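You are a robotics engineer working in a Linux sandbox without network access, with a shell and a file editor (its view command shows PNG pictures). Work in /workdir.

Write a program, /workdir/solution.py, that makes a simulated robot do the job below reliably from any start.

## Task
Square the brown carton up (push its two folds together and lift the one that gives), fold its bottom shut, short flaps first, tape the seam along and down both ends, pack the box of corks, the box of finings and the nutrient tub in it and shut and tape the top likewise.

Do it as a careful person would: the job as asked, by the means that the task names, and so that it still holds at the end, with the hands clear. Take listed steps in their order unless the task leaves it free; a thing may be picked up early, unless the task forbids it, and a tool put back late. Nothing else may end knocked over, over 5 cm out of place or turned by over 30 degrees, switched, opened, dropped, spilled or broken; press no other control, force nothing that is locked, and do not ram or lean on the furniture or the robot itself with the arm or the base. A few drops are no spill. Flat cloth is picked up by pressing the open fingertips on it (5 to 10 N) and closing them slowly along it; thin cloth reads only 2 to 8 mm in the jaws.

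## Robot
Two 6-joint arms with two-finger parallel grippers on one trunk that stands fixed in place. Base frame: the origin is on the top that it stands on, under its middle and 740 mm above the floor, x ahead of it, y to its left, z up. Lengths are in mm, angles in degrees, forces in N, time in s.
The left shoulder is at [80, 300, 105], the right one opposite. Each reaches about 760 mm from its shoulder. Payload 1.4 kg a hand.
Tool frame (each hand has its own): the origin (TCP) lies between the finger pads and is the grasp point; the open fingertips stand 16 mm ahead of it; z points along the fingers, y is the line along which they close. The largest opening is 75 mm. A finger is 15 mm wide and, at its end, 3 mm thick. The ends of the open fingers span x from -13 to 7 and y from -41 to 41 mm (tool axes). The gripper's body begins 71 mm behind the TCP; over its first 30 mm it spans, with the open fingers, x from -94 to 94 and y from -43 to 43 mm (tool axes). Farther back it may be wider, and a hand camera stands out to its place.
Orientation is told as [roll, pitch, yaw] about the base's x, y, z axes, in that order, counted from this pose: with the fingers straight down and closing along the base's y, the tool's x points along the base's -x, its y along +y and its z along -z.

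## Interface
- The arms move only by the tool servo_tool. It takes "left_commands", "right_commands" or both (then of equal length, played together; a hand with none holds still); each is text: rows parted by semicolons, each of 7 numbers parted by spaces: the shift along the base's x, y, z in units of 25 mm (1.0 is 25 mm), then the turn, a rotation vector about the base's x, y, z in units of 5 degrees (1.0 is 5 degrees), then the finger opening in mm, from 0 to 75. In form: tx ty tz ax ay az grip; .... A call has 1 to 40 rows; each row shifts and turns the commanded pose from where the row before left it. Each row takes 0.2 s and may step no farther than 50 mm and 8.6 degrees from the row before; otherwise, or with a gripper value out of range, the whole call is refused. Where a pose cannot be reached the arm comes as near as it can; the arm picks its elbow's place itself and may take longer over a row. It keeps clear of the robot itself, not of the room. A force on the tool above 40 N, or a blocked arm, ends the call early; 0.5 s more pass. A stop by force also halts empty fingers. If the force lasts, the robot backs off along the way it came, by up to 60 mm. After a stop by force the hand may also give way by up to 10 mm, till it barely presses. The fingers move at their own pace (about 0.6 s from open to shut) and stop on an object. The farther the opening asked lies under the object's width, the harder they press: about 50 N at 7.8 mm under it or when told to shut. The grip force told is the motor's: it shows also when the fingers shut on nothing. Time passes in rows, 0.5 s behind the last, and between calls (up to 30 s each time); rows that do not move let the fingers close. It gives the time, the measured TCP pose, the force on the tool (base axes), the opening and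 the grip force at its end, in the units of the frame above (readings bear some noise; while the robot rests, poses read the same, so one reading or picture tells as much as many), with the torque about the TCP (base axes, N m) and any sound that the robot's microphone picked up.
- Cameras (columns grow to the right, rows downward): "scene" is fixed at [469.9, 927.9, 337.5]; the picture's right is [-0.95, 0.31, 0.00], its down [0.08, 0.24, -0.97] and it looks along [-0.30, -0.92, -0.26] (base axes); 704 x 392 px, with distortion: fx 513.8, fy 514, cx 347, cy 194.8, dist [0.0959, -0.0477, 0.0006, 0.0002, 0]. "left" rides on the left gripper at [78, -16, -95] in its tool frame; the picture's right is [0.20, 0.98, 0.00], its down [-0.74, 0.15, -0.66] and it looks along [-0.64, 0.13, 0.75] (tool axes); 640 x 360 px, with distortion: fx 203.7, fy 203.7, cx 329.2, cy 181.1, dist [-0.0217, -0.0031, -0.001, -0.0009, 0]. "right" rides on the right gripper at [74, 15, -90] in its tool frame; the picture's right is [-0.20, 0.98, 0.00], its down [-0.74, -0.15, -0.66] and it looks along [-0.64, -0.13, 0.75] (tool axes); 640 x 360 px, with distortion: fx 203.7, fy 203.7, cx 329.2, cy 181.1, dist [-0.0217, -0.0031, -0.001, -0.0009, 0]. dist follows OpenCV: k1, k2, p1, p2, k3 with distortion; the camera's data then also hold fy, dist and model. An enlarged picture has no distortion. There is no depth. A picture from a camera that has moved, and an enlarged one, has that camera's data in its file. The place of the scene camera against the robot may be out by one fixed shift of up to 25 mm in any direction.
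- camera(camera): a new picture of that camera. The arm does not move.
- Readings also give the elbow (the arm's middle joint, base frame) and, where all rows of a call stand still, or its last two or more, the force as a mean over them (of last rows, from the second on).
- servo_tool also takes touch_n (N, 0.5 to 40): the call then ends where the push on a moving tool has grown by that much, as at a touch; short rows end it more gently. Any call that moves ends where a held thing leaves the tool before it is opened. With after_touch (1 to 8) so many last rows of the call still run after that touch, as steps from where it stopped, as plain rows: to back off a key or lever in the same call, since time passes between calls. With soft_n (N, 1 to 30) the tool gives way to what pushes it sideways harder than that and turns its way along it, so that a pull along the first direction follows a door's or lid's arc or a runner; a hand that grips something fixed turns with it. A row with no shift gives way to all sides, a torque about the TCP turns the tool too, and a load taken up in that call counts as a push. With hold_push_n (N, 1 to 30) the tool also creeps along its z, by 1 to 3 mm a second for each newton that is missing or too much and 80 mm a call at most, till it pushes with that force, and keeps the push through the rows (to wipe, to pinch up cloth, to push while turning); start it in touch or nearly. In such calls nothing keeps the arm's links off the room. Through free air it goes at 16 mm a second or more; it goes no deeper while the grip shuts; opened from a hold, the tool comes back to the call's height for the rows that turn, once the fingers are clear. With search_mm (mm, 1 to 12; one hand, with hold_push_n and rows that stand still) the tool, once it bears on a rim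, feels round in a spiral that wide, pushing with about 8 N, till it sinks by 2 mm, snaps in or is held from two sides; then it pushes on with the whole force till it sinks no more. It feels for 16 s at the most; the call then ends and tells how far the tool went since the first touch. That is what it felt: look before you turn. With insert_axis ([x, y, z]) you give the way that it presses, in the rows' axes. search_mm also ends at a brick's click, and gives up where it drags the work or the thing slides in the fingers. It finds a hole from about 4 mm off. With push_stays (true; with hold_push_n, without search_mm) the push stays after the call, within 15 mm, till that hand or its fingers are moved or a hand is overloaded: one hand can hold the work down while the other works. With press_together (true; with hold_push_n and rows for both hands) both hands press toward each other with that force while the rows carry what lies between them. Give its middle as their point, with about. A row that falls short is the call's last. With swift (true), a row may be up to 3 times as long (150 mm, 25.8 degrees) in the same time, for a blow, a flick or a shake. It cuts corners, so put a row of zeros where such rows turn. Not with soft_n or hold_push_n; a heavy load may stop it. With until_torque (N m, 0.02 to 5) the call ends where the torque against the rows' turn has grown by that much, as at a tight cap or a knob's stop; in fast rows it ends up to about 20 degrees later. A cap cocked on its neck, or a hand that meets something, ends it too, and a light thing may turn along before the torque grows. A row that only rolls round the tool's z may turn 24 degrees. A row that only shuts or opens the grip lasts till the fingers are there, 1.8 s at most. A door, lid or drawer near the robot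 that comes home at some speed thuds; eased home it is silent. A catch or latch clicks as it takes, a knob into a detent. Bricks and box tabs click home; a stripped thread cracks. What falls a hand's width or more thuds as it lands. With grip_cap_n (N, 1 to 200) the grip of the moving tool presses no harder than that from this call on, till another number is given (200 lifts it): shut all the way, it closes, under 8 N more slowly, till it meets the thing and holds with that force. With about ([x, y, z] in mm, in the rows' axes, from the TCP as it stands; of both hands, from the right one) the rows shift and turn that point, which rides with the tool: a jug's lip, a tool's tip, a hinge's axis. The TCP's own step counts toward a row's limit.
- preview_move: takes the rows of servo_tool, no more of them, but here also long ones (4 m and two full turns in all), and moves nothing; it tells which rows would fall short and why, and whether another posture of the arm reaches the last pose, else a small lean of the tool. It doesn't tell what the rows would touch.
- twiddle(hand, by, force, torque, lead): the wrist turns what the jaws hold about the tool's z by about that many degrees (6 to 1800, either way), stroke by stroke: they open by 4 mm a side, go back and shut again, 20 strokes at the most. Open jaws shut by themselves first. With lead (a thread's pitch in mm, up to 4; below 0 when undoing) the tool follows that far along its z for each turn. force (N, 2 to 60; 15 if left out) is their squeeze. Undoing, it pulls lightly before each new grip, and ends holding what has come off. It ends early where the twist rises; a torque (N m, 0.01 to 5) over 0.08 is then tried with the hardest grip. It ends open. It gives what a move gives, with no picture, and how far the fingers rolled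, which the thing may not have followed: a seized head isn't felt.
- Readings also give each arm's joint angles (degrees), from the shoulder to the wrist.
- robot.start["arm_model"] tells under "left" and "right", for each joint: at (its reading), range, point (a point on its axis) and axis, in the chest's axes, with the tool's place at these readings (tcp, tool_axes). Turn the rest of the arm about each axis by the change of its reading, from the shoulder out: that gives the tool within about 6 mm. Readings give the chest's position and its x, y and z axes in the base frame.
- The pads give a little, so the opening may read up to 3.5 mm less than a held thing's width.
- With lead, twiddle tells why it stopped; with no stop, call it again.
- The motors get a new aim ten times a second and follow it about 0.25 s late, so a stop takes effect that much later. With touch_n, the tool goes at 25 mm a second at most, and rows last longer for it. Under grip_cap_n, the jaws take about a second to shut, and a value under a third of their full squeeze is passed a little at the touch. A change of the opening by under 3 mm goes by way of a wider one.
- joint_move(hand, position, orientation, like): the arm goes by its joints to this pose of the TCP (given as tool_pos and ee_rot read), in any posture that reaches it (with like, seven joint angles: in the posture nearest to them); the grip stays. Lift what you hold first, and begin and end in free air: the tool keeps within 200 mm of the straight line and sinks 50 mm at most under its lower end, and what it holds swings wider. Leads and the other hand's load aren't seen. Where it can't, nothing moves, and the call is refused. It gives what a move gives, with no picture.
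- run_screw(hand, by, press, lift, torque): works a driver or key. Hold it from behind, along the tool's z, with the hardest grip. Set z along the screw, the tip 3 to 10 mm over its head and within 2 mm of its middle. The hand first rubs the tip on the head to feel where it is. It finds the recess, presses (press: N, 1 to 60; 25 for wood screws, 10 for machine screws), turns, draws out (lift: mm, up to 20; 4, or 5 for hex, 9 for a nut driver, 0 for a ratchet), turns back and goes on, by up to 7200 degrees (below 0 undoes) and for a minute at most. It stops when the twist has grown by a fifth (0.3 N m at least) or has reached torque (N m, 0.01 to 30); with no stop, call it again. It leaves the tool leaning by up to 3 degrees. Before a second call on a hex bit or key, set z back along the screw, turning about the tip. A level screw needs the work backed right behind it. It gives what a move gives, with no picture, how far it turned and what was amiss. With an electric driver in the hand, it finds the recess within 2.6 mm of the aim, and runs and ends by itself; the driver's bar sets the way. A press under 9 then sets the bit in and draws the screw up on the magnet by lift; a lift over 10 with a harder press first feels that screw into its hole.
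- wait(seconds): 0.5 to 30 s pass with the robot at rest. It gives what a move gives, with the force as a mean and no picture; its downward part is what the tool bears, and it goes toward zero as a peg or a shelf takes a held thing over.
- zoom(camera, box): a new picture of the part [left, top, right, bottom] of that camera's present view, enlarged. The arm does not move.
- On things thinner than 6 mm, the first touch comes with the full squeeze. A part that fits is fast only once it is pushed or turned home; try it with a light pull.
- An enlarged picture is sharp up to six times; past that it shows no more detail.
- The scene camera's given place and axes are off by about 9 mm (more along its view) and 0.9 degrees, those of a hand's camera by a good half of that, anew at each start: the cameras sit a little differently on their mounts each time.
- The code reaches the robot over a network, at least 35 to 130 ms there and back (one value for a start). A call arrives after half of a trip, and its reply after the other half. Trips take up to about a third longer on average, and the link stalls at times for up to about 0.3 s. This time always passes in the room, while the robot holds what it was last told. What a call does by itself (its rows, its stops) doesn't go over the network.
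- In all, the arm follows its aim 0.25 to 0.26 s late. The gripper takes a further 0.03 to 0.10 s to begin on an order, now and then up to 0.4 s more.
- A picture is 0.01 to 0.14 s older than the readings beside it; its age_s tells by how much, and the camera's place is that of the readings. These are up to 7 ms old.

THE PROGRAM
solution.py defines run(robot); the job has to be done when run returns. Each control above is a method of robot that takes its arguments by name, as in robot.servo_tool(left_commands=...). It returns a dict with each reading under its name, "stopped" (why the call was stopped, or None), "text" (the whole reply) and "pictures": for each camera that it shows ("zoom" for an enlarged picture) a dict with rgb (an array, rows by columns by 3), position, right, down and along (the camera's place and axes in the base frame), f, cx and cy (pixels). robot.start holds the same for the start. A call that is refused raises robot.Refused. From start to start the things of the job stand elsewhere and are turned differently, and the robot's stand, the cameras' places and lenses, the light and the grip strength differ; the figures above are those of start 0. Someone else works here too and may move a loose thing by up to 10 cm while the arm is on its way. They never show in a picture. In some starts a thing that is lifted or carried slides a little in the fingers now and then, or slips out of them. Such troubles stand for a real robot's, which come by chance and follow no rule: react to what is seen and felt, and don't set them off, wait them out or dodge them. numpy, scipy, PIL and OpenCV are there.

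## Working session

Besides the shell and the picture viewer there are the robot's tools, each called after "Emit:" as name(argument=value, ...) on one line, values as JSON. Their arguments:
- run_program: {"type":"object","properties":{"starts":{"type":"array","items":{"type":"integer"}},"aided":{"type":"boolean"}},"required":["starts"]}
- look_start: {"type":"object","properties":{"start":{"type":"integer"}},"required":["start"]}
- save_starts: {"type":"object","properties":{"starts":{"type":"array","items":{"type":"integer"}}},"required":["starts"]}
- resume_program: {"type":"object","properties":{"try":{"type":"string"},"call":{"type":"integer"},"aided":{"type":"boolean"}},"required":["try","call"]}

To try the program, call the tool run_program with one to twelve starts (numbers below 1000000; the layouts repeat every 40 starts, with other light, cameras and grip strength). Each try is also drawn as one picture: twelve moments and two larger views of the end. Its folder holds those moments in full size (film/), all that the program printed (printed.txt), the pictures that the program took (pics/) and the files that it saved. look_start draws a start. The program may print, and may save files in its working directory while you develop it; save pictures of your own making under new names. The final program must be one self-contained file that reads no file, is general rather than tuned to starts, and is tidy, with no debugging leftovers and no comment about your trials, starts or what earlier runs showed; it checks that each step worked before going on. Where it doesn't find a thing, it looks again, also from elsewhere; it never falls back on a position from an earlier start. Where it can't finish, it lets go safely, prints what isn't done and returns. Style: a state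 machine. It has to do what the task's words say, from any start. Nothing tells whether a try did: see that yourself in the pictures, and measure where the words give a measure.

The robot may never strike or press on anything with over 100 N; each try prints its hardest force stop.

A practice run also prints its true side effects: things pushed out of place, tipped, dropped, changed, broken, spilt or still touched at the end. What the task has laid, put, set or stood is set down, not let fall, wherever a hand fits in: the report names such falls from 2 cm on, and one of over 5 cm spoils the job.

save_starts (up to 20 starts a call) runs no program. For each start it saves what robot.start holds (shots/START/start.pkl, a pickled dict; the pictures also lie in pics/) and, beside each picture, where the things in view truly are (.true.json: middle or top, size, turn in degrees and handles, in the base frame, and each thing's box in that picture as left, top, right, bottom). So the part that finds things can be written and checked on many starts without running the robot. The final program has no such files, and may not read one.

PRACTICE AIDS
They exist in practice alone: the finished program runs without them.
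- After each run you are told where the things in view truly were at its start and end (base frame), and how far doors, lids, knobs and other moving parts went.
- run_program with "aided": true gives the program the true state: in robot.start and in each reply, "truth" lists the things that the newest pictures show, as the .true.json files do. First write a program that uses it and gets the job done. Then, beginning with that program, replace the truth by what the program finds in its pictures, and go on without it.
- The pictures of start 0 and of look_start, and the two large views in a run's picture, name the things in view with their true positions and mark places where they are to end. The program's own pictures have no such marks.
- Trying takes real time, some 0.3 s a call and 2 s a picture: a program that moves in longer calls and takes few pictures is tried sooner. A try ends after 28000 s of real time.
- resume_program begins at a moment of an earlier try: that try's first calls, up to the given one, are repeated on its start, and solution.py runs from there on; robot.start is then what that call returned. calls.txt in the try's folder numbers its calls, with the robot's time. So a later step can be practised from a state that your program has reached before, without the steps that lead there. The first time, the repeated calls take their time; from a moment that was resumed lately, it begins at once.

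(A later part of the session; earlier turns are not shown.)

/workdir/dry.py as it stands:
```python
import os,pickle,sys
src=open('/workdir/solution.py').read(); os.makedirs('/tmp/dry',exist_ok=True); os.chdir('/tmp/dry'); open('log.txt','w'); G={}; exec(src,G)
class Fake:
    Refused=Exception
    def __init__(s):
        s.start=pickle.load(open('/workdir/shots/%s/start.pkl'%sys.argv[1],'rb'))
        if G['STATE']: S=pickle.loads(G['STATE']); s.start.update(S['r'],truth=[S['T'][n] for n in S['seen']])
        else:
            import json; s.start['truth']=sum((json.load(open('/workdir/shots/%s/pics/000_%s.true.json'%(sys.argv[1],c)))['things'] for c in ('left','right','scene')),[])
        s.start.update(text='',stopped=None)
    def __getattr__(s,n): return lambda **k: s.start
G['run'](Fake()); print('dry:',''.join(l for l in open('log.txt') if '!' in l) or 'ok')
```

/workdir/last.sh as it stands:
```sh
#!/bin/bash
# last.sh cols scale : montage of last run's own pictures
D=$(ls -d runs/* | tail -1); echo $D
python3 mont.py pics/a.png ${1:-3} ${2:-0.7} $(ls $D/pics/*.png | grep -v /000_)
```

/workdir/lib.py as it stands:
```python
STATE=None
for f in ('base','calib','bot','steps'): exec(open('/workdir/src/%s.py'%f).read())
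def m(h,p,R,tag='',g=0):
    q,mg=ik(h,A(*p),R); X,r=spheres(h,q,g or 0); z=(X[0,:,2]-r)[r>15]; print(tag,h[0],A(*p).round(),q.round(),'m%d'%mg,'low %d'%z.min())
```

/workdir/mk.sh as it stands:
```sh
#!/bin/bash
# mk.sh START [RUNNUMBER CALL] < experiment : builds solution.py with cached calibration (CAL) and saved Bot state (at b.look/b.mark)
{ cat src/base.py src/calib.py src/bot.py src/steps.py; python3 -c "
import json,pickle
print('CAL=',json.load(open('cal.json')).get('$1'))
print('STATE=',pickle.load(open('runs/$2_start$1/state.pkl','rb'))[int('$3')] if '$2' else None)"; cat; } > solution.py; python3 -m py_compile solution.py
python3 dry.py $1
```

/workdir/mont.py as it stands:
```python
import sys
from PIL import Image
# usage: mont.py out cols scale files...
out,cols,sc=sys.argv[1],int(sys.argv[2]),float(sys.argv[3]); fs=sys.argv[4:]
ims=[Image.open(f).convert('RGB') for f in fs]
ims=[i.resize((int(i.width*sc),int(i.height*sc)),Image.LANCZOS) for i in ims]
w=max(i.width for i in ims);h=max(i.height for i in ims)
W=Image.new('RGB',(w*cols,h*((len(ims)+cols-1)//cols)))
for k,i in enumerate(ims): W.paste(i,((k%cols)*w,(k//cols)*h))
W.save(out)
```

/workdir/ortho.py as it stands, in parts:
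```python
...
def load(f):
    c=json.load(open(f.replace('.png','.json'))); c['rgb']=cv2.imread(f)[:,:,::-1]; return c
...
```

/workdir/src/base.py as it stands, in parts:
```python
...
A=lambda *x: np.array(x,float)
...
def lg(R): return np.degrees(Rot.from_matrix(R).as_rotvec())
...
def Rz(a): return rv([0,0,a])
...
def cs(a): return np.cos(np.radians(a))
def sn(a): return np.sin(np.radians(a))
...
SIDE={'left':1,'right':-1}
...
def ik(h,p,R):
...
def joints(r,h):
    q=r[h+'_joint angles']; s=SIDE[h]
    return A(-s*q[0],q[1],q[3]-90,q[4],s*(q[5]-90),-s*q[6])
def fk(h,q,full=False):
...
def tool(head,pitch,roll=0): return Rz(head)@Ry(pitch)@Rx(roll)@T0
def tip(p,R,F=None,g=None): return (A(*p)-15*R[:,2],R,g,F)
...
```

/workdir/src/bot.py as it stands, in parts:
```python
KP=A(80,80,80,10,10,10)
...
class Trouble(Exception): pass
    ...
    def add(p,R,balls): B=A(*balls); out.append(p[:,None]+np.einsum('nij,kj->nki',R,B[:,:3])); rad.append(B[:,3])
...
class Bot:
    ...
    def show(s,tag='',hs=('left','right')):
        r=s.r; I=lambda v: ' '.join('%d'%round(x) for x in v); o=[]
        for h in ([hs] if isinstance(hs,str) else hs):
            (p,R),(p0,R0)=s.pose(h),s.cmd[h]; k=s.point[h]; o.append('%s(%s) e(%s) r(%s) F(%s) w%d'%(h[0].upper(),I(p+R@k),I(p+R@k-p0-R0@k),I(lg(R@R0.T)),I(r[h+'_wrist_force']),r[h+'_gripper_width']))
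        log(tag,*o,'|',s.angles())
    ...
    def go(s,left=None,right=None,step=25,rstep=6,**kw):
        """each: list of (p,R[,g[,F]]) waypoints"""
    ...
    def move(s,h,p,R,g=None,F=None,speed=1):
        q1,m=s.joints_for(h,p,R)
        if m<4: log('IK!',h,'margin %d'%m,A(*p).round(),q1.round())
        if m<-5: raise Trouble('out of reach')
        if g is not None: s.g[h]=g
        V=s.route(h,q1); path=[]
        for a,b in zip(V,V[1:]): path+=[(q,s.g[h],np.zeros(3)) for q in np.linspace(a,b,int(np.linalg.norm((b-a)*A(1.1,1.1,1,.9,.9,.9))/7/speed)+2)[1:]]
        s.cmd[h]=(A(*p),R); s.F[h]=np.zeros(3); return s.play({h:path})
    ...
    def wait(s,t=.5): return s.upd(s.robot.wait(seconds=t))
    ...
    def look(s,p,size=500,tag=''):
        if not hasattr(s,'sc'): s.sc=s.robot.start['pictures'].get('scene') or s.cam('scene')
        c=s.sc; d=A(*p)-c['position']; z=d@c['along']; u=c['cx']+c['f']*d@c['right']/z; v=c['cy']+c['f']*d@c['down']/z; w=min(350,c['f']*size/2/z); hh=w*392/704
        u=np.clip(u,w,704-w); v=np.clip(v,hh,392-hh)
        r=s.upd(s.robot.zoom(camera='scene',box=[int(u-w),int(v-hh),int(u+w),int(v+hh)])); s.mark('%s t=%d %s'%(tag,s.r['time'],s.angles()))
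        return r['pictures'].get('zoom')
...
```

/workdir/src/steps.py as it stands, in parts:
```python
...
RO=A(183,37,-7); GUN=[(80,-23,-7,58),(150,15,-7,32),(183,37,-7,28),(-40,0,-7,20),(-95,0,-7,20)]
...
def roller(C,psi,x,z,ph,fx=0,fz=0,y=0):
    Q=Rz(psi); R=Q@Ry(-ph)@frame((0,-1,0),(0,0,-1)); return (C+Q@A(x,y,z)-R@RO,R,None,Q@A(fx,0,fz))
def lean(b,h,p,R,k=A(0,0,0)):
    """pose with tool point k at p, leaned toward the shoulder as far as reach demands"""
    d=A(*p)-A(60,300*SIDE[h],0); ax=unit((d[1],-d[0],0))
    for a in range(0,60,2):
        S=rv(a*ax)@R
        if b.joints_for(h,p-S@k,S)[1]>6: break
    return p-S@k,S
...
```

View /workdir/pics/a.png

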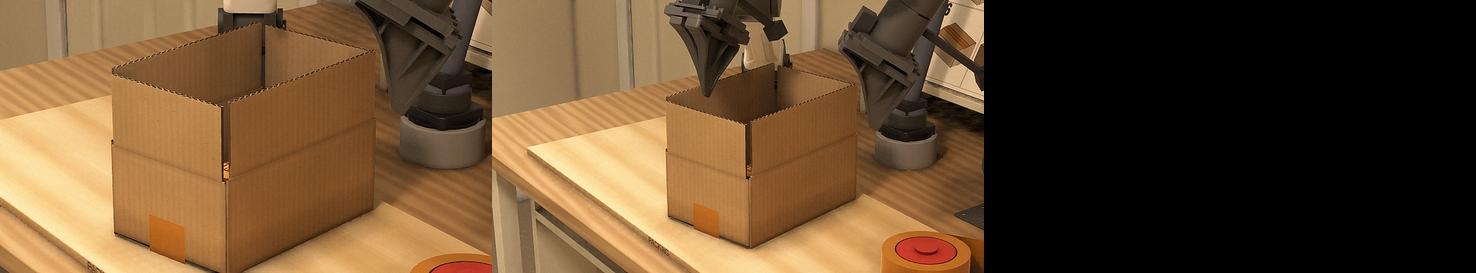

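```bash
cd /workdir && ./mk.sh 11 040 238 <<'E'
def main(b):
    C,psi=A(316.5,43,114.8),10.8; Q=Rz(psi); W=lambda *v: C+Q@A(*v)
    RR=tool(psi+45,33); RL=tool(psi-55,20)
    def both(a,f,out=0,r=64):
        y=75-r*sn(a)+4*cs(a)+out; z=r*cs(a)+8*sn(a)
        return dict(left=tip(W(30,y+3,z),RL,Q@A(0,-cs(a),-sn(a))*f,0),right=tip(W(55,-y-26,z),RR,Q@A(0,cs(a),-sn(a))*f,60))
    b.move('right',*both(0,0,45)['right'][:3])
    def far(x,z,pt,f=0): return (*lean(b,'left',W(x,5,z),tool(psi-10,pt),A(0,0,15)),0,A(0,0,-f))
    b.move('left',*far(132,100,62)[:3])
    b.go(left=[far(138,58,66),far(122,58,66)],step=12); b.show('hook','left')
    for v in ((100,54,66),(80,42,66),(65,18,66),(60,-5,68,1),(62,-28,70,2),(68,-45,70,3),(76,-55,70,3)):
        b.go(left=far(*v),step=10,hold=1); b.show(str(v),'left')
    b.look(C,450); b.wait(4)
    b.go(left=[far(62,-25,70),far(66,25,66),far(70,100,58)],step=15); b.show('out','left')
    near=lambda x,z,pt,f=0: tip(W(x,10,z),tool(psi-20,pt),A(0,0,-f),0)
    b.move('left',*near(-140,60,50)[:3])
    for v in ((-118,60,48),(-100,56,45),(-85,42,42),(-78,20,40,1),(-80,0,40,3),(-85,-8,40,8)):
        b.go(left=near(*v),step=10,hold=1); b.show(str(v),'left')
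    b.look(C,450); b.point['right']=A(0,31,12)
    for a in (0,10,20,30,40,50):
        b.go(right=both(a,min(1+a*.15,3+.03*a))['right'],step=8,hold=1); b.show('%d'%a,'right')
    b.look(C,450)
E
```

```text
dry: ok
```

Emit:
resume_program(try="040_start11", call=238, aided=true)

```text
start 11: the program ran to its end; ended at 643 s after 28 calls; force stops 0; side effects: parcel left top is still touched; parcel back top is still touched; picture: runs/042_start11/film.png
truly, at the start (base frame, mm): brown carton middle [348.0, -25.0, 14.0], turned 89.0 degrees; box of corks middle [232.0, -215.0, 37.0], turned -86.0 degrees; brown carton inside top [392.0, -26.0, 91.0], turned 89.0 degrees; box of finings middle [322.0, -229.0, 40.0], turned 103.0 degrees; nutrient tub middle [421.0, -181.0, 44.0], turned -148.0 degrees; red tape gun middle [329.0, 363.0, 41.0], turned -176.0 degrees; brown carton right bottom flap middle [435.0, 159.0, 16.0], turned to -0.0 degrees (shut 90.0, open 0.0); brown carton right wall middle [350.0, 160.0, 16.0], turned to 2.0 degrees (shut 90.0, open 0.0); brown carton back wall middle [350.0, 125.0, 23.0], turned to 178.0 degrees (shut 90.0, open 0.0); brown carton back bottom flap middle [438.0, 124.0, 23.0], turned to 0.0 degrees (shut 90.0, open 0.0); brown carton back top flap middle [261.0, 126.0, 23.0], turned to 0.0 degrees (shut 90.0, open 0.0); brown carton left bottom flap middle [432.0, -61.0, 20.0], turned to 0.0 degrees (shut 90.0, open 0.0); brown carton left wall middle [347.0, -60.0, 20.0], turned to 2.0 degrees (shut 90.0, open 0.0); packing board middle [329.0, 50.0, 6.0], turned 89.0 degrees; brown carton left top flap middle [262.0, -59.0, 20.0], turned to 0.0 degrees (shut 90.0, open 0.0); brown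 carton front bottom flap middle [436.0, -26.0, 14.0], turned to 0.0 degrees (shut 90.0, open 0.0)
truly, at the end (base frame, mm): brown carton middle [211.0, 127.0, 64.0], turned 23.0 degrees; brown carton inside top [241.0, 57.0, 20.0], turned 23.0 degrees; box of finings middle [240.0, 45.0, 45.0], turned -158.0 degrees; brown carton left wall middle [142.0, 13.0, 64.0], turned to 87.5 degrees (shut 90.0, open 0.0); brown carton left top flap middle [146.0, 15.0, 149.0], turned to 7.6 degrees (shut 90.0, open 0.0); brown carton back top flap middle [277.0, -10.0, 153.0], turned to 2.1 degrees (shut 90.0, open 0.0); brown carton front bottom flap middle [226.0, 92.0, 14.0], turned to 90.0 degrees (shut 90.0, open 0.0); brown carton back wall middle [278.0, -11.0, 64.0], turned to 92.5 degrees (shut 90.0, open 0.0); brown carton front top flap middle [210.0, 128.0, 153.0], turned to -1.4 degrees (shut 90.0, open 0.0); brown carton back bottom flap middle [263.0, 24.0, 14.0], turned to 90.0 degrees (shut 90.0, open 0.0); brown carton right top flap middle [338.0, 98.0, 148.0], turned to 15.3 degrees (shut 90.0, open 0.0); brown carton right bottom flap middle [312.0, 86.0, 17.0], turned to 89.7 degrees (shut 90.0, open 0.0); packing board middle [328.0, 50.0, 6.0], turned 89.0 degrees; brown carton right wall middle [347.0, 103.0, 64.0], turned to 87.5 degrees (shut 90.0, open 0.0); red tape gun middle [333.0, 366.0, 41.0], turned -177.0 degrees; carton leaflet middle [-182.0, 25.0, 233.0], turned 90.0 degrees
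truly, parts that move: brown carton right bottom flap turns from 90 (shut) to 0 (open) degrees: -0 at the start, -0 to 89.9 on the way, 89.7 at the end; brown carton right wall turns from 90 (shut) to 0 (open) degrees: 2 at the start, 2 to 87.5 on the way, 87.5 at the end; brown carton back wall turns from 90 (shut) to 0 (open) degrees: 178 at the start, 92.5 to 178 on the way, 92.5 at the end; brown carton back bottom flap turns from 90 (shut) to 0 (open) degrees: 0 at the start, 0 to 90.2 on the way, 90 at the end; brown carton back top flap turns from 90 (shut) to 0 (open) degrees: 0 at the start, 0 to 2.1 on the way, 2.1 at the end; brown carton left bottom flap turns from 90 (shut) to 0 (open) degrees: 0 at the start, 0 to 89.8 on the way, 89.7 at the end; brown carton left wall turns from 90 (shut) to 0 (open) degrees: 2 at the start, 2 to 87.5 on the way, 87.5 at the end; brown carton left top flap turns from 90 (shut) to 0 (open) degrees: 0 at the start, 0 to 7.6 on the way, 7.6 at the end
```

```bash
cd /workdir && D=$(./last.sh 3 0.7); sed 's/[bflr]b=[0-9]* *//g; s/I([^)]*) y[-0-9]*//' $D/log.txt | cut -c1-200
```

```text
hook L(435 71 182) e(1 0 7) r(0 -1 0) F(5 -3 3) w0 | C(298 118 64) y11 t90  lw=87 rt=2
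(100, 54, 66) L(424 69 181) e(12 3 10) r(-1 -3 1) F(5 -1 4) w0 | C(298 118 64) y11 t90  rt=10 rw=87
(80, 42, 66) L(413 66 178) e(20 4 19) r(-1 -5 2) F(5 0 6) w0 | C(298 118 64) y11 t90  rt=18 rw=87
(65, 18, 66) L(399 63 154) e(21 2 19) r(-1 -6 2) F(4 -1 6) w0 | C(290 116 64) y11 t90  rt=33 rw=87
(60, -5, 68, 1) L(401 54 131) e(27 -5 19) r(-2 -7 2) F(2 2 6) w0 | C(277 111 64) y10 t90  rt=31 rw=87
(62, -28, 70, 2) L(410 54 115) e(34 -5 25) r(-3 -8 2) F(3 0 8) w0 | C(276 111 64) y10 t90  rt=30 rw=87
(68, -45, 70, 3) L(417 53 101) e(36 -7 28) r(-4 -8 2) F(3 2 10) w0 | C(276 111 64) y10 t90  rt=31 rw=87
(76, -55, 70, 3) L(425 53 86) e(36 -9 23) r(-4 -8 2) F(4 1 9) w0 | C(276 111 64) y10 t90  rt=31 rw=87
== call 249  t=616 C(276 111 64) y10 t90  rt=31 rw=87
out L(384 59 224) e(1 -2 6) r(-1 0 0) F(0 0 -2) w0 | C(233 108 64) y10 t90 lw=87 rt=15
(-118, 60, 48) L(198 32 179) e(1 1 2) r(0 0 0) F(0 -2 2) w0 | C(233 108 64) y10 t90 lw=87 rt=15
(-100, 56, 45) L(214 35 176) e(0 1 3) r(0 0 -1) F(0 -3 1) w0 | C(233 108 64) y10 t90 lw=87 rt=15
(-85, 42, 42) L(229 37 162) e(0 0 3) r(0 0 0) F(-1 -2 2) w0 | C(233 108 64) y10 t90 lw=87 rt=15
(-78, 20, 40, 1) L(233 40 134) e(-2 2 -2) r(1 1 -1) F(-1 -3 1) w0 | C(233 108 64) y10 t90 lw=87 rt=15
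(-80, 0, 40, 3) L(230 44 108) e(-4 6 -9) r(2 2 0) F(0 0 2) w0 | C(233 108 64) y10 t90 lw=87 rt=15
(-85, -8, 40, 8) L(220 46 91) e(-9 8 -17) r(3 3 -1) F(1 -1 3) w0 | C(233 108 64) y10 t90 ft=-2 lt=2 lw=87 rt=15
== call 259  t=634 C(233 109 64) y10 t90 ft=-2 lt=2 lw=87 rt=15
0 R(360 -29 182) e(-3 5 1) r(0 1 -1) F(-2 -2 -1) w59 | C(233 110 64) y11 t90 ft=-2 lt=1 lw=87 rt=15
10 R(356 -17 181) e(-5 6 1) r(1 2 -1) F(-2 -3 -2) w59 | bt=2 C(230 115 64) y14 t90 lw=87 rt=15
20 R(354 -6 178) e(-5 7 -1) r(0 2 -1) F(-1 -4 -2) w59 | bt=2 C(223 120 64) y18 t90 lt=3 lw=87 rt=15
30 R(353 4 174) e(-4 6 -1) r(0 2 -1) F(-1 -4 0) w59 | bt=2 C(218 123 64) y20 t90 lt=5 lw=87 rt=15
40 R(352 11 165) e(-3 4 -5) r(0 2 -2) F(2 -3 2) w59 | bt=2 C(213 126 64) y22 t90  lt=6 lw=87 rt=15
50 R(351 15 152) e(-3 0 -11) r(-2 3 -3) F(2 -2 4) w59 | bt=2 C(211 127 64) y23 t90  lt=7 lw=87 rt=15
== call 266  t=643 bt=2 C(211 127 64) y23 t90  lt=7 lw=87 rt=15
```

View /workdir/pics/a.png

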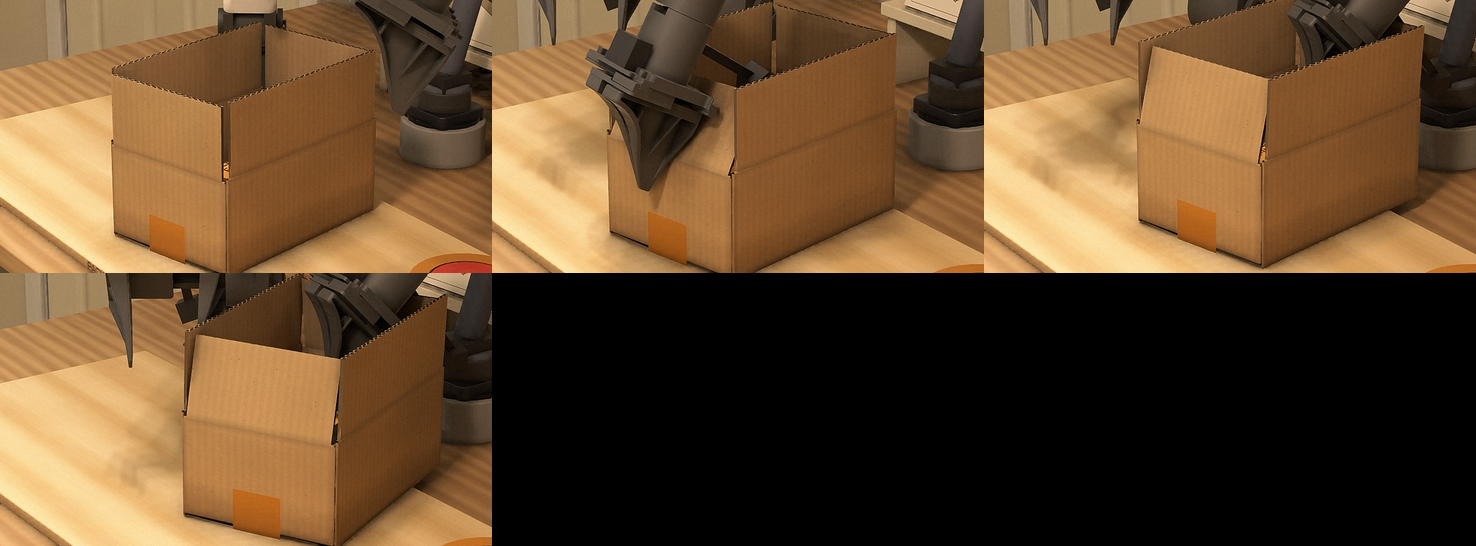

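```bash
cd /workdir; ./mk.sh 11 040 238 <<'E'
def main(b):
    C,psi=A(316.5,43,114.8),10.8; Q=Rz(psi); W=lambda *v: C+Q@A(*v)
    def far(a,f,out=0,r=55,pt=68): 
        n=A(cs(a),0,sn(a)); return (*lean(b,'left',W(*(A(110-r*sn(a),10,r*cs(a))+(10+out)*n)),tool(psi-12,pt),A(0,0,15)),0,-f*Q@n)
    def near(a,f,out=0,r=42):
        n=A(-cs(a),0,sn(a)); return tip(W(*(A(-110+r*sn(a),-22,r*cs(a))+(8+out)*n)),tool(psi+25,30),-f*Q@n,0)
    b.move('right',*near(0,0,20)[:3])
    b.move('left',*far(0,0,12,100)[:3]); b.go(left=far(0,0,22),step=12)
    for a in (0,10,20,35,50,65,80,95,110):
        f=min(1+.2*a,4); b.go(left=far(a,f),right=near(a,f*1.2),step=8,hold=1); b.show(str(a))
    b.point['right']=A(7,0,-20); b.go(right=(None,None,0,A(0,0,-15))); b.show('anchor')
    for a in (125,140,153): b.go(left=far(a,4),step=8,hold=1); b.show(str(a),'left')
    b.look(C,450); b.wait(4)
    b.go(left=[far(125,2),far(95,0),far(90,0,30),far(90,0,90)],step=15); b.show('out','left')
    b.look(C,450)
E
```

```text
dry: NEAR! 5 [4, 32, 18] [array([362.,  64., 228.]), array([243.,   1., 115.])]
```

Emit:
resume_program(try="040_start11", call=238, aided=true)

```text
start 11: the program ran to its end; ended at 631 s after 20 calls; force stops 0; side effects: parcel left top is still touched; picture: runs/043_start11/film.png
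truly, at the start (base frame, mm): brown carton middle [348.0, -25.0, 14.0], turned 89.0 degrees; box of corks middle [232.0, -215.0, 37.0], turned -86.0 degrees; brown carton inside top [392.0, -26.0, 91.0], turned 89.0 degrees; box of finings middle [322.0, -229.0, 40.0], turned 103.0 degrees; nutrient tub middle [421.0, -181.0, 44.0], turned -148.0 degrees; red tape gun middle [329.0, 363.0, 41.0], turned -176.0 degrees; brown carton right bottom flap middle [435.0, 159.0, 16.0], turned to -0.0 degrees (shut 90.0, open 0.0); brown carton right wall middle [350.0, 160.0, 16.0], turned to 2.0 degrees (shut 90.0, open 0.0); brown carton back wall middle [350.0, 125.0, 23.0], turned to 178.0 degrees (shut 90.0, open 0.0); brown carton back bottom flap middle [438.0, 124.0, 23.0], turned to 0.0 degrees (shut 90.0, open 0.0); brown carton back top flap middle [261.0, 126.0, 23.0], turned to 0.0 degrees (shut 90.0, open 0.0); brown carton left bottom flap middle [432.0, -61.0, 20.0], turned to 0.0 degrees (shut 90.0, open 0.0); brown carton left wall middle [347.0, -60.0, 20.0], turned to 2.0 degrees (shut 90.0, open 0.0); packing board middle [329.0, 50.0, 6.0], turned 89.0 degrees; brown carton left top flap middle [262.0, -59.0, 20.0], turned to 0.0 degrees (shut 90.0, open 0.0); brown carton front bottom flap middle [436.0, -26.0, 14.0], turned to 0.0 degrees (shut 90.0, open 0.0)
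truly, at the end (base frame, mm): brown carton middle [296.0, 118.0, 64.0], turned 12.0 degrees; brown carton left top flap middle [238.0, 29.0, 94.0], turned to 117.3 degrees (shut 90.0, open 0.0); brown carton left wall middle [205.0, 21.0, 64.0], turned to 87.5 degrees (shut 90.0, open 0.0); brown carton left bottom flap middle [242.0, 30.0, 17.0], turned to 89.7 degrees (shut 90.0, open 0.0); brown carton back wall middle [334.0, -31.0, 64.0], turned to 92.5 degrees (shut 90.0, open 0.0); brown carton back top flap middle [334.0, -30.0, 153.0], turned to 0.5 degrees (shut 90.0, open 0.0); brown carton front top flap middle [296.0, 118.0, 153.0], turned to 0.4 degrees (shut 90.0, open 0.0); brown carton right top flap middle [387.0, 58.0, 113.0], turned to 87.3 degrees (shut 90.0, open 0.0); brown carton back bottom flap middle [326.0, 7.0, 14.0], turned to 90.0 degrees (shut 90.0, open 0.0); brown carton front bottom flap middle [304.0, 81.0, 14.0], turned to 90.0 degrees (shut 90.0, open 0.0); packing board middle [328.0, 50.0, 6.0], turned 89.0 degrees; brown carton right wall middle [424.0, 67.0, 64.0], turned to 87.5 degrees (shut 90.0, open 0.0); brown carton right bottom flap middle [387.0, 58.0, 17.0], turned to 89.7 degrees (shut 90.0, open 0.0); red tape gun middle [333.0, 366.0, 41.0], turned -177.0 degrees; carton leaflet middle [-182.0, 25.0, 233.0], turned 90.0 degrees; crusher frame middle [210.0, -20.0, -315.0], turned 90.0 degrees
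truly, parts that move: brown carton right bottom flap turns from 90 (shut) to 0 (open) degrees: -0 at the start, -0 to 89.9 on the way, 89.7 at the end; brown carton right wall turns from 90 (shut) to 0 (open) degrees: 2 at the start, 2 to 87.5 on the way, 87.5 at the end; brown carton back wall turns from 90 (shut) to 0 (open) degrees: 178 at the start, 92.5 to 178 on the way, 92.5 at the end; brown carton back bottom flap turns from 90 (shut) to 0 (open) degrees: 0 at the start, 0 to 90.2 on the way, 90 at the end; brown carton back top flap turns from 90 (shut) to 0 (open) degrees: 0 at the start, 0 to 0.5 on the way, 0.5 at the end; brown carton left bottom flap turns from 90 (shut) to 0 (open) degrees: 0 at the start, 0 to 89.8 on the way, 89.7 at the end; brown carton left wall turns from 90 (shut) to 0 (open) degrees: 2 at the start, 2 to 87.5 on the way, 87.5 at the end; brown carton left top flap turns from 90 (shut) to 0 (open) degrees: 0 at the start, 0 to 117.3 on the way, 117.3 at the end
```

```bash
cd /workdir && D=$(./last.sh 3 0.7); sed 's/[bflr]b=[0-9]* *//g; s/I([^)]*) y[-0-9]*//' $D/log.txt | cut -c1-200
```

```text
0 L(433 77 176) e(1 2 3) r(0 0 0) F(4 -1 2) w0 R(204 0 156) e(2 2 -2) r(0 1 -3) F(-2 0 2) w0 | C(298 118 66) y11 t90  lw=87 rt=4
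10 L(421 76 172) e(0 3 -1) r(0 1 0) F(6 -2 3) w0 R(212 -1 157) e(2 0 -3) r(0 1 -2) F(-2 -1 0) w0 | C(296 118 65) y11 t90  lt=5 lw=87 rt=12
20 L(410 76 169) e(-3 4 -4) r(1 1 0) F(0 4 -2) w0 R(218 0 155) e(1 -1 -3) r(0 1 -2) F(-5 -2 4) w0 | C(294 118 64) y12 t90  lt=12 lw=87 rt=20
35 L(403 75 167) e(5 6 -1) r(1 0 1) F(7 -1 4) w0 R(225 2 152) e(-2 0 -3) r(0 1 -2) F(-6 -2 4) w0 | C(294 118 64) y12 t90  lt=23 lw=87 rt=25
50 L(394 72 162) e(7 5 1) r(1 -1 1) F(6 0 4) w0 R(234 5 147) e(-3 0 -3) r(0 1 -2) F(-5 -2 7) w0 | C(294 118 64) y12 t90  lt=39 lw=87 rt=37
65 L(383 67 153) e(6 2 3) r(0 -1 1) F(5 -1 4) w0 R(241 7 138) e(-4 1 -3) r(0 1 -2) F(-5 -2 8) w0 | C(294 118 64) y12 t90  lt=59 lw=87 rt=52
80 L(375 65 137) e(5 2 0) r(0 -1 1) F(4 -1 5) w0 R(247 9 129) e(-3 2 -3) r(0 1 -2) F(-1 0 6) w0 | C(294 118 64) y12 t90  lt=78 lw=87 rt=70
95 L(372 65 123) e(5 2 1) r(0 -1 1) F(3 -2 4) w0 R(249 8 117) e(-3 1 -4) r(0 1 -2) F(0 0 6) w0 | C(294 118 64) y12 t90  lt=97 lw=87 rt=84
110 L(372 65 111) e(4 2 3) r(0 -1 1) F(2 -2 4) w0 R(247 8 103) e(-5 1 -6) r(0 2 -1) F(0 1 6) w0 | C(294 118 64) y12 t90  lt=116 lw=87 rt=97
anchor L(372 65 111) e(5 2 3) r(0 -1 1) F(2 -2 3) w0 R(221 -10 110) e(-6 1 -9) r(-1 2 -1) F(-2 1 14) w0 | C(295 118 64) y12 t90  lt=116 lw=87 rt=97
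125 L(378 67 95) e(6 3 1) r(1 -1 1) F(-3 -1 5) w0 | C(295 118 64) y12 t90  lt=116 lw=87 rt=114
140 L(384 69 84) e(4 3 2) r(1 -1 0) F(-3 0 3) w0 | C(295 118 64) y12 t90  lt=116 lw=87 rt=131
153 L(393 71 76) e(4 4 3) r(1 0 0) F(-4 0 2) w0 | C(295 118 64) y12 t90  lt=116 lw=87 rt=147
== call 255  t=623 C(295 118 64) y12 t90  lt=116 lw=87 rt=147
NEAR! 5 [4, 32, 18] [array([362.,  64., 228.]), array([243.,   1., 115.])]
out L(369 63 223) e(2 0 5) r(-1 -1 0) F(1 1 -1) w0 | C(296 118 64) y12 t90  lt=117 lw=87 rt=87
== call 258  t=631 C(296 118 64) y12 t90  lt=117 lw=87 rt=87
```

View /workdir/pics/a.png

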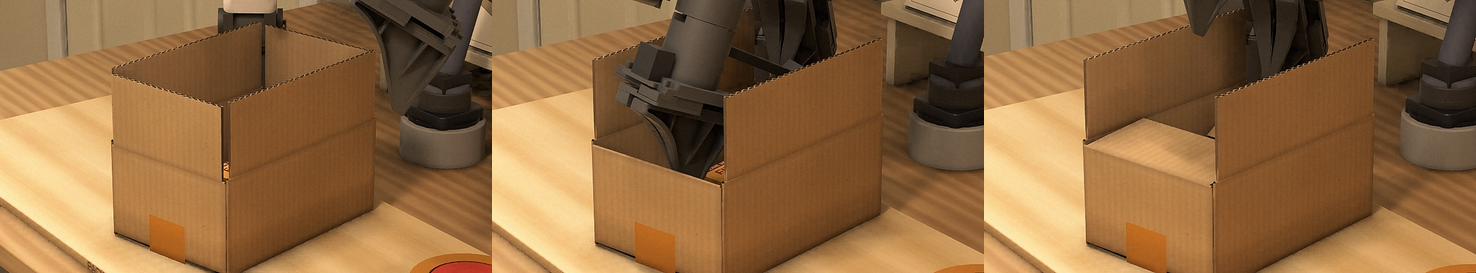

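```bash
cd /workdir; sed -n '/^def main/,$p' runs/034_start11/solution.py; cut -c1-150 runs/034_start11/log.txt | head -30; ./mk.sh 11 043 258 <<'E'
def main(b):
    C,psi=A(315,43.5,114.8),11.8; Q=Rz(psi); W=lambda *v: C+Q@A(*v)
    RR=tool(psi+45,33); RL=tool(psi-60,22)
    def arc(a,f,out=0,r=64):
        y=75-r*sn(a)+4*cs(a)+out; z=r*cs(a)+8*sn(a)
        return dict(left=tip(W(-20,y+3,z),RL,Q@A(0,-cs(a),-sn(a))*f,0),right=tip(W(55,-y-26,z),RR,Q@A(0,cs(a),-sn(a))*f,60))
    b.move('left',*arc(0,0,25)['left'][:3])
    for a in (0,10,20,30,40,50,60,75,88):
        b.go(left=arc(a,min(1+a*.3,4+.03*a),0,64-a*.2)['left'],step=8,hold=1); b.show('%d'%a,'left')
    b.go(left=tip(W(-10,40,8),RL,A(0,0,-14)),step=8,hold=1); b.show('back'); b.look(C,450)
    R0=b.cmd['right'][1]
    b.go(right=[tip(W(-72,-22,0),R0),tip(W(-80,-22,25),R0),tip(W(-135,-40,40),R0)],step=12); b.show('off'); b.point['right']=A(0,31,12)
    b.move('right',*arc(0,0,25)['right'][:3]); b.look(C,450)
    for a in (0,10,20,30,40,50,60,75,88):
        b.go(right=arc(a,min(1+a*.3,4+.03*a))['right'],step=8,hold=1); b.show('%d'%a,'right')
    b.go(right=arc(90,9)['right']); b.show('press'); b.look(C,500); b.wait(2)
    b.point['right']=A(0,0,12)
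    b.go(right=[tip(W(60,-45,18),RR),tip(W(65,0,22),RR,A(0,0,-2)),tip(W(65,0,8),RR,A(0,0,-4)),tip(W(65,0,8),RR,A(0,0,-14))],step=8,hold=1); b.show('hold')
    b.go(left=[tip(W(-10,40,8),RL),tip(W(-10,48,22),RL),tip(W(-10,130,50),RL)],step=12); b.show('alone'); b.look(C,500)
E
```

```text
def main(b):
    C,psi=A(334,52,192),10.3; g=lambda *v: roller(C,psi,*v); b.load['left']=(.37,A(50,0,0))
    def do(*v):
        b.go(left=g(*v),step=4,hold=0); p,R=b.pose('left'); log(v,((p+R@RO-C)@Rz(psi)).round(),b.r['left_wrist_force'],'RIP'*('heard' in b.r['text']))
    for v in ((-124,-45,-20),(-119,-45,-20,3),(-119,-45,-20,4),(-119,-45,-20,5),(-119,-45,-20,6),(-119,-38,-20,5),(-119,-30,-20,4),(-119,-20,-20,3),(-119,-12,-20,1.5),(-119,-3,-20,1),(-116,3,-20,.7,-.5),(-110,6,-20,.3,-1),(-102,6,-20,0,-2),(-95,6,-20,0,-3),(-85,6,-20,0,-5),(-70,6,-20,0,-8),(-55,6,-20,0,-8)): do(*v)
    b.look(C,300)
(-124, -45, -20) [-125.    1.  -43.] [-2.3, 0.1, -5.9] 
(-119, -45, -20, 3) [-121.   -1.  -41.] [-6.3, -0.7, -7.1] 
(-119, -45, -20, 4) [-120.   -1.  -41.] [-5.7, 0.4, -6.4] 
(-119, -45, -20, 5) [-119.   -1.  -41.] [-8.6, -0.3, -7.0] 
(-119, -45, -20, 6) [-118.   -1.  -40.] [-8.9, -2.1, -7.2] 
(-119, -38, -20, 5) [-118.   -1.  -34.] [-5.5, -0.7, -7.6] RIP
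(-119, -30, -20, 4) [-118.   -0.  -26.] [-6.5, -0.1, -7.3] 
(-119, -20, -20, 3) [-118.    0.  -17.] [-4.4, -0.1, -7.0] 
(-119, -12, -20, 1.5) [-118.    1.   -7.] [-2.8, 1.7, -5.6] 
(-119, -3, -20, 1) [-113.   -2.    2.] [-1.7, 0.4, -7.7] 
(-116, 3, -20, 0.7, -0.5) [-113.   -0.    4.] [-2.1, -0.3, -7.4] 
(-110, 6, -20, 0.3, -1) [-109.    1.    5.] [-2.5, 0.4, -6.5] 
(-102, 6, -20, 0, -2) [-108.    2.    6.] [-2.7, 0.8, -4.9] 
(-95, 6, -20, 0, -3) [-98.   1.   5.] [-2.7, -0.1, -4.5] 
(-85, 6, -20, 0, -5) [-88.   2.   4.] [-1.8, 0.9, -1.4] RIP
NEAR! 1 [3, 36, 19] [array([294.,  38., 383.]), array([392.,  49., 205.])]
(-70, 6, -20, 0, -8) [-78.   2.   3.] [-1.8, -1.6, 1.1] RIP
NEAR! -14 [3, 36, 19] [array([309.,  40., 383.]), array([392.,  49., 205.])]
(-55, 6, -20, 0, -8) [-65.   2.   4.] [-3.4, -0.4, -0.1] 
== call 154  t=428 bb=90 C(324 129 138) y-170 t90 fb=90 I(337 53 183) y-170 lb=90 lw=87 rb=90
dry: NEAR! 4 [10, 18, 21] [array([288.,  91., 128.]), array([372.,  46., 131.])]
NEAR! 4 [0, 18, 21] [array([269., 179., 170.]), array([372.,  46., 131.])]
```

Emit:
resume_program(try="043_start11", call=258, aided=true)

```text
start 11: the program ran to its end; ended at 650 s after 12 calls; force stops 0; side effects: parcel left top is still touched; parcel front top is still touched; picture: runs/044_start11/film.png
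truly, at the start (base frame, mm): brown carton middle [348.0, -25.0, 14.0], turned 89.0 degrees; box of corks middle [232.0, -215.0, 37.0], turned -86.0 degrees; brown carton inside top [392.0, -26.0, 91.0], turned 89.0 degrees; box of finings middle [322.0, -229.0, 40.0], turned 103.0 degrees; nutrient tub middle [421.0, -181.0, 44.0], turned -148.0 degrees; red tape gun middle [329.0, 363.0, 41.0], turned -176.0 degrees; brown carton right bottom flap middle [435.0, 159.0, 16.0], turned to -0.0 degrees (shut 90.0, open 0.0); brown carton right wall middle [350.0, 160.0, 16.0], turned to 2.0 degrees (shut 90.0, open 0.0); brown carton back wall middle [350.0, 125.0, 23.0], turned to 178.0 degrees (shut 90.0, open 0.0); brown carton back bottom flap middle [438.0, 124.0, 23.0], turned to 0.0 degrees (shut 90.0, open 0.0); brown carton back top flap middle [261.0, 126.0, 23.0], turned to 0.0 degrees (shut 90.0, open 0.0); brown carton left bottom flap middle [432.0, -61.0, 20.0], turned to 0.0 degrees (shut 90.0, open 0.0); brown carton left wall middle [347.0, -60.0, 20.0], turned to 2.0 degrees (shut 90.0, open 0.0); packing board middle [329.0, 50.0, 6.0], turned 89.0 degrees; brown carton left top flap middle [262.0, -59.0, 20.0], turned to 0.0 degrees (shut 90.0, open 0.0); brown carton front bottom flap middle [436.0, -26.0, 14.0], turned to 0.0 degrees (shut 90.0, open 0.0)
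truly, at the end (base frame, mm): brown carton middle [297.0, 117.0, 64.0], turned 12.0 degrees; brown carton front top flap middle [304.0, 81.0, 124.0], turned to 76.7 degrees (shut 90.0, open 0.0); brown carton left top flap middle [240.0, 28.0, 95.0], turned to 114.5 degrees (shut 90.0, open 0.0); brown carton left wall middle [206.0, 20.0, 64.0], turned to 87.5 degrees (shut 90.0, open 0.0); brown carton left bottom flap middle [243.0, 29.0, 17.0], turned to 89.7 degrees (shut 90.0, open 0.0); brown carton back top flap middle [335.0, -32.0, 153.0], turned to 0.5 degrees (shut 90.0, open 0.0); brown carton back wall middle [335.0, -32.0, 64.0], turned to 92.5 degrees (shut 90.0, open 0.0); brown carton right top flap middle [388.0, 56.0, 112.0], turned to 88.3 degrees (shut 90.0, open 0.0); brown carton front bottom flap middle [305.0, 80.0, 14.0], turned to 90.0 degrees (shut 90.0, open 0.0); brown carton back bottom flap middle [327.0, 6.0, 14.0], turned to 90.0 degrees (shut 90.0, open 0.0); packing board middle [329.0, 50.0, 6.0], turned 89.0 degrees; brown carton right wall middle [425.0, 65.0, 64.0], turned to 87.5 degrees (shut 90.0, open 0.0); brown carton right bottom flap middle [388.0, 56.0, 17.0], turned to 89.7 degrees (shut 90.0, open 0.0); red tape gun middle [333.0, 366.0, 41.0], turned -177.0 degrees; carton leaflet middle [-182.0, 25.0, 233.0], turned 90.0 degrees; crusher frame middle [210.0, -20.0, -315.0], turned 90.0 degrees
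truly, parts that move: brown carton right bottom flap turns from 90 (shut) to 0 (open) degrees: -0 at the start, -0 to 89.9 on the way, 89.7 at the end; brown carton right wall turns from 90 (shut) to 0 (open) degrees: 2 at the start, 2 to 87.5 on the way, 87.5 at the end; brown carton back wall turns from 90 (shut) to 0 (open) degrees: 178 at the start, 92.5 to 178 on the way, 92.5 at the end; brown carton back bottom flap turns from 90 (shut) to 0 (open) degrees: 0 at the start, 0 to 90.2 on the way, 90 at the end; brown carton back top flap turns from 90 (shut) to 0 (open) degrees: 0 at the start, 0 to 0.5 on the way, 0.5 at the end; brown carton left bottom flap turns from 90 (shut) to 0 (open) degrees: 0 at the start, 0 to 89.8 on the way, 89.7 at the end; brown carton left wall turns from 90 (shut) to 0 (open) degrees: 2 at the start, 2 to 87.5 on the way, 87.5 at the end; brown carton left top flap turns from 90 (shut) to 0 (open) degrees: 0 at the start, 0 to 117.4 on the way, 114.5 at the end
```

```bash
cd /workdir && D=$(./last.sh 3 0.7); sed 's/[bflr]b=[0-9]* *//g; s/I([^)]*) y[-0-9]*//' $D/log.txt | cut -c1-200
```

```text
0 L(276 120 182) e(-1 -2 2) r(-1 1 -1) F(-1 2 -2) w0 | C(296 118 64) y12 t90  lt=117 lw=87 rt=87
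10 L(278 108 182) e(-1 -3 4) r(0 1 0) F(-1 5 -1) w0 | C(296 118 64) y12 t90 ft=9  lt=117 lw=87 rt=87
20 L(280 100 179) e(-1 -1 4) r(0 1 -1) F(0 6 3) w0 | C(296 118 64) y12 t90 ft=15  lt=117 lw=87 rt=87
30 L(283 92 174) e(0 0 4) r(0 0 0) F(-1 6 4) w0 | C(296 118 64) y12 t90 ft=23  lt=117 lw=87 rt=87
40 L(284 84 169) e(0 -1 5) r(-1 0 0) F(-3 5 6) w0 | C(297 117 64) y12 t90 ft=32  lt=117 lw=87 rt=87
50 L(286 78 163) e(0 -2 6) r(-1 0 0) F(-1 5 6) w0 | C(297 117 64) y12 t90 ft=40  lt=117 lw=87 rt=87
60 L(287 73 158) e(1 -2 10) r(-1 -1 0) F(0 2 6) w0 | C(297 117 64) y12 t90 ft=47  lt=117 lw=87 rt=87
75 L(289 73 139) e(2 0 3) r(0 0 0) F(0 4 6) w0 | C(297 117 64) y12 t90 ft=65  lt=117 lw=87 rt=87
88 L(288 76 127) e(1 3 1) r(0 0 1) F(0 2 8) w0 | C(297 117 64) y12 t90 ft=78  lt=117 lw=87 rt=88
   >> stopped in row 4 (left hand): the arm was blocked (hand on something outside); the commanded pose is now the measured one
TROUBLE! stopped
 L(296 78 133) e(0 0 0) r(0 0 0) F(-3 1 3) w0 R(226 -9 114) e(0 2 -5) r(0 1 -2) F(1 0 1) w0 | C(297 117 64) y12 t90 ft=77  lt=115 lw=87 rt=88
== call 270  t=649 C(297 117 64) y12 t90 ft=76  lt=114 lw=87 rt=88
```

View /workdir/pics/a.png

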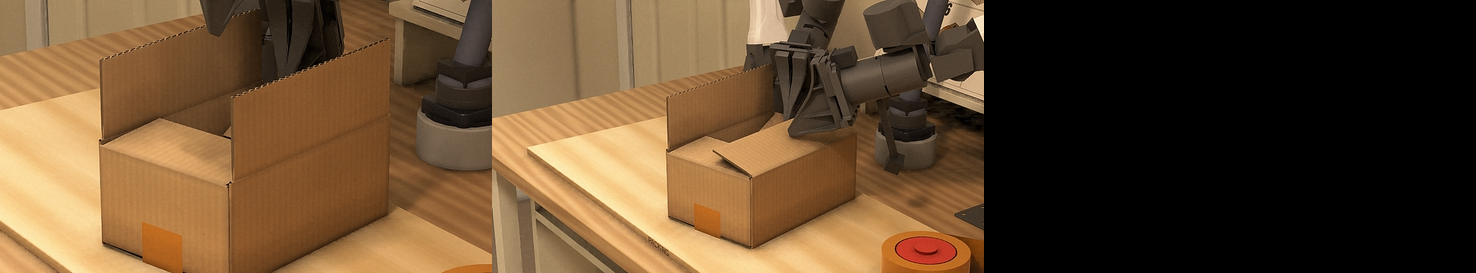

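```bash
cd /workdir && cat > t.py <<'E'
from lib import *
import glob
for f in sorted(glob.glob('runs/0[234]*_start11/state.pkl')):
    for k,v in pickle.load(open(f,'rb')).items():
        S=pickle.loads(v)
        for h in SIDE:
            p,R=fk(h,joints(S['r'],h)); d=np.linalg.norm(S['aim'][h][0]-p); a=np.linalg.norm(lg(S['aim'][h][1]@R.T))
            if d>45: print(f[5:8],k,h,round(d),round(a,1),S['F'][h])
S=pickle.loads(pickle.load(open('runs/043_start11/state.pkl','rb'))[258])
C,psi=A(315,43.5,114.8),11.8
p,R=tip(C+Rz(psi)@A(-10,40,8),tool(psi-60,22))[:2]; q=ik('left',p,R)[0]; _,_,P,AX=fk('left',q,True)
for f in (9,14):
    tq=np.array([np.cross(p+12*R[:,2]-P[j],A(0,0,-f))@AX[j] for j in range(6)])/1000; p1,R1=fk('left',q+np.degrees(tq/KP)); print(f,q,tq,np.linalg.norm(p1-p),np.linalg.norm(lg(R1@R.T)))
E
python3 t.py; grep -h "blocked" runs/*/log.txt | cut -c1-120 | sort | uniq -c; grep -l blocked runs/*/log.txt
```

```text
027 108 left 56 14.0 [ 0.  0. -4.]
027 108 right 92 18.9 [ 0.  0. -4.]
027 111 left 50 12.7 [ 0.  0. -4.]
027 111 right 119 22.0 [ 0.  0. -7.]
027 113 right 67 14.6 [ 0.  0. -7.]
029 119 left 46 9.2 [ 0.  0. -4.]
030 123 left 81 15.9 [ 0. -0. -9.]
030 123 right 81 15.5 [-0.  0. -9.]
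030 127 left 78 15.8 [ 0.  0. -9.]
030 127 right 121 23.2 [  0.   0. -14.]
030 129 right 121 23.2 [  0.   0. -14.]
031 136 right 120 23.1 [  0.   0. -14.]
031 142 right 120 23.2 [  0.   0. -14.]
031 147 right 120 23.2 [  0.   0. -14.]
032 157 right 120 23.2 [  0.   0. -14.]
033 153 right 120 23.2 [  0.   0. -14.]
034 154 right 120 23.2 [  0.   0. -14.]
036 162 right 85 17.6 [  0.   0. -14.]
036 170 right 84 17.5 [  0.   0. -14.]
037 180 right 85 17.6 [  0.   0. -14.]
037 184 right 85 17.6 [  0.   0. -14.]
037 188 right 85 17.6 [  0.   0. -14.]
038 180 right 85 17.6 [  0.   0. -14.]
038 184 right 85 17.7 [  0.   0. -14.]
038 188 right 85 17.7 [  0.   0. -14.]
042 249 left 57 12.4 [ 0.  0. -3.]
043 255 right 95 20.1 [  0.   0. -15.]
043 258 right 94 20.1 [  0.   0. -15.]
044 270 right 100 21.7 [  0.   0. -15.]
9 [-38.  -37.9  64.   -3.7  -9.4   3.8] [ 0.   2.7  4.2  1.9  0.1 -0. ] 79.02215401637717 15.99505313829069
14 [-38.  -37.9  64.   -3.7  -9.4   3.8] [ 0.   4.2  6.5  3.   0.1 -0. ] 121.56612546669989 24.88107472738688
      1    >> stopped in row 17 (left hand): the arm was blocked (hand on something outside); the commanded pose is now the meas
      1    >> stopped in row 18 (left hand): the arm was blocked (hand on something outside); the commanded pose is now the meas
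      1    >> stopped in row 4 (left hand): the arm was blocked (hand on something outside); the commanded pose is now the measu
      1    >> stopped in row 6 (left hand): the arm was blocked (hand on something outside); the commanded pose is now the measu
      1    >> stopped in row 6 (left hand): the arm was blocked; the commanded pose is now the measured one
runs/016_start11/log.txt
runs/019_start11/log.txt
runs/044_start11/log.txt
```

```bash
cd /workdir && grep -B2 -A2 blocked runs/016_start11/log.txt runs/019_start11/log.txt | cut -c1-230; cat > t.py <<'E'
from lib import *
import glob
seen=set()
for f in sorted(glob.glob('runs/0[234]*_start11/state.pkl')):
    for k,v in pickle.load(open(f,'rb')).items():
        S=pickle.loads(v)
        for h in SIDE:
            d=ik(h,*S['aim'][h])[0]-joints(S['r'],h)
            if abs(d).max()>11 and (h,*d.round()) not in seen: seen.add((h,*d.round())); print(f[5:8],k,h,d,S['F'][h])
def t(h,p,R,F,pt=A(0,0,12)):
    q=ik(h,p,R)[0]; _,_,P,AX=fk(h,q,True); tq=np.array([np.cross(p+R@pt-P[j],F)@AX[j] for j in range(6)])/1000; p1,R1=fk(h,q+np.degrees(tq/KP)); print(np.degrees(tq/KP),np.linalg.norm(p1-p))
C=A(335,-35,12);Q=Rz(15)
t('left',*tip(C+Q@A(0,270,10),tool(-75,58))[:2],Q@A(0,-25,0))
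t('right',*tip(C+Q@A(0,-116,0),tool(102,31,90))[:2],Q@A(0,22.5,-3))
for v in ((-119,-45,-20,6,0),(123,-45,-50,-6,0),(95,6,-39,0,-8)):
    w=roller(A(334,52,192),10,*v); t('left',w[0],w[1],w[3],RO)
E
python3 t.py
```

```text
runs/016_start11/log.txt-press l 64.3 [206  63 175] e [-2.7 -0.2 -6.9] [ 2.2  1.7 -0.6] F [1 0 7] w 22.0
runs/016_start11/log.txt-   >> stops so far: 1
runs/016_start11/log.txt:   >> stopped in row 6 (left hand): the arm was blocked; the commanded pose is now the measured one
runs/016_start11/log.txt-press l 66.6 [203  65 172] e [0. 0. 0.] [0. 0. 0.] F [-3  1  0] w 22.0
runs/016_start11/log.txt-{'name': 'red tape gun', 'centre': [200.0, 73.0, 140.0], 'size': [307.0, 125.0, 58.0], 'yaw': 2.0, 'tilt': 89, 'foot_top_z': [-26.0, 305.0], 'handles': [[173.0, 71.0, 231.0]]}
--
runs/019_start11/log.txt-arc65 r 65.2 [ 400 -151   22] e [-3.9  5.7  1.3] [-0.4  2.5 -1.1] F [ 6 -8  2] w 0.0
runs/019_start11/log.txt- t 65.2 bw=178 C[350 -44  46] y117 t17 fbf=0 ftf=0 I[400 -43 119] y117 lw=2 rw=2
runs/019_start11/log.txt:   >> stopped in row 6 (left hand): the arm was blocked (hand on something outside); the commanded pose is now the measured one
runs/019_start11/log.txt-arc90 l 67.4 [235 171 103] e [0. 0. 0.] [0. 0. 0.] F [ 1  2 -2] w 0.0
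runs/019_start11/log.txt-arc90 r 67.4 [ 410 -166   22] e [0. 0. 0.] [0. 0. 0.] F [ 0 -1  0] w 0.0
runs/019_start11/log.txt- t 67.4 bw=177 C[357 -57  36] y118 t12 fbf=0 ftf=0 I[404 -49 111] y118 lw=2 rw=2
runs/019_start11/log.txt:   >> stopped in row 17 (left hand): the arm was blocked (hand on something outside); the commanded pose is now the measured one
runs/019_start11/log.txt-arc115 l 71.2 [228 151  80] e [0. 0. 0.] [0. 0. 0.] F [1 1 0] w 0.0
runs/019_start11/log.txt-arc115 r 71.2 [ 423 -177   23] e [0. 0. 0.] [0. 0. 0.] F [ 1 -2  1] w 0.0
runs/019_start11/log.txt- t 71.2 bw=177 C[365 -70  29] y122 t8 fbf=0 ftf=0 I[408 -55 105] y122 lw=2 rw=2
runs/019_start11/log.txt:   >> stopped in row 18 (left hand): the arm was blocked (hand on something outside); the commanded pose is now the measured one
runs/019_start11/log.txt-arc135 l 75.5 [223 137  62] e [0. 0. 0.] [0. 0. 0.] F [1 0 1] w 0.0
runs/019_start11/log.txt-arc135 r 75.5 [ 431 -183   23] e [0. 0. 0.] [0. 0. 0.] F [ 1 -3  2] w 0.0
027 111 right [ 5.   6.1  4.4  3.3 13.   2.2] [ 0.  0. -7.]
030 127 right [-0.5  4.8  5.2 13.4  0.8 -1.4] [  0.   0. -14.]
030 129 right [-0.5  4.8  5.2 13.4  0.8 -1.6] [  0.   0. -14.]
031 136 right [-0.4  4.8  5.1 13.4  0.7 -2.2] [  0.   0. -14.]
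031 142 right [-0.4  4.8  5.1 13.5  0.7 -2.3] [  0.   0. -14.]
036 162 right [-0.7  4.5  3.4 11.2 -5.4 -3.1] [  0.   0. -14.]
037 180 right [-0.8  4.6  3.2 11.4 -5.5 -3.2] [  0.   0. -14.]
038 184 right [-0.8  4.6  3.2 11.4 -5.6 -3.2] [  0.   0. -14.]
044 270 right [-0.6  2.5  5.1 12.   4.7 -3.3] [  0.   0. -15.]
[ -3.2  -0.5  -2.1 -12.2 -22.9   0. ] 100.34913388516779
[ 5.4  1.   1.4  3.3 10.   2.3] 54.6353628794869
[ 1.3  0.1 -0.6 -5.8  5.5  7.8] 37.764333650879536
[-1.3 -0.2  0.7  5.8 -5.5 -6. ] 29.224378255081916
[ 0.   2.1  1.5  0.5 -0.   5.2] 31.823571974354056
```

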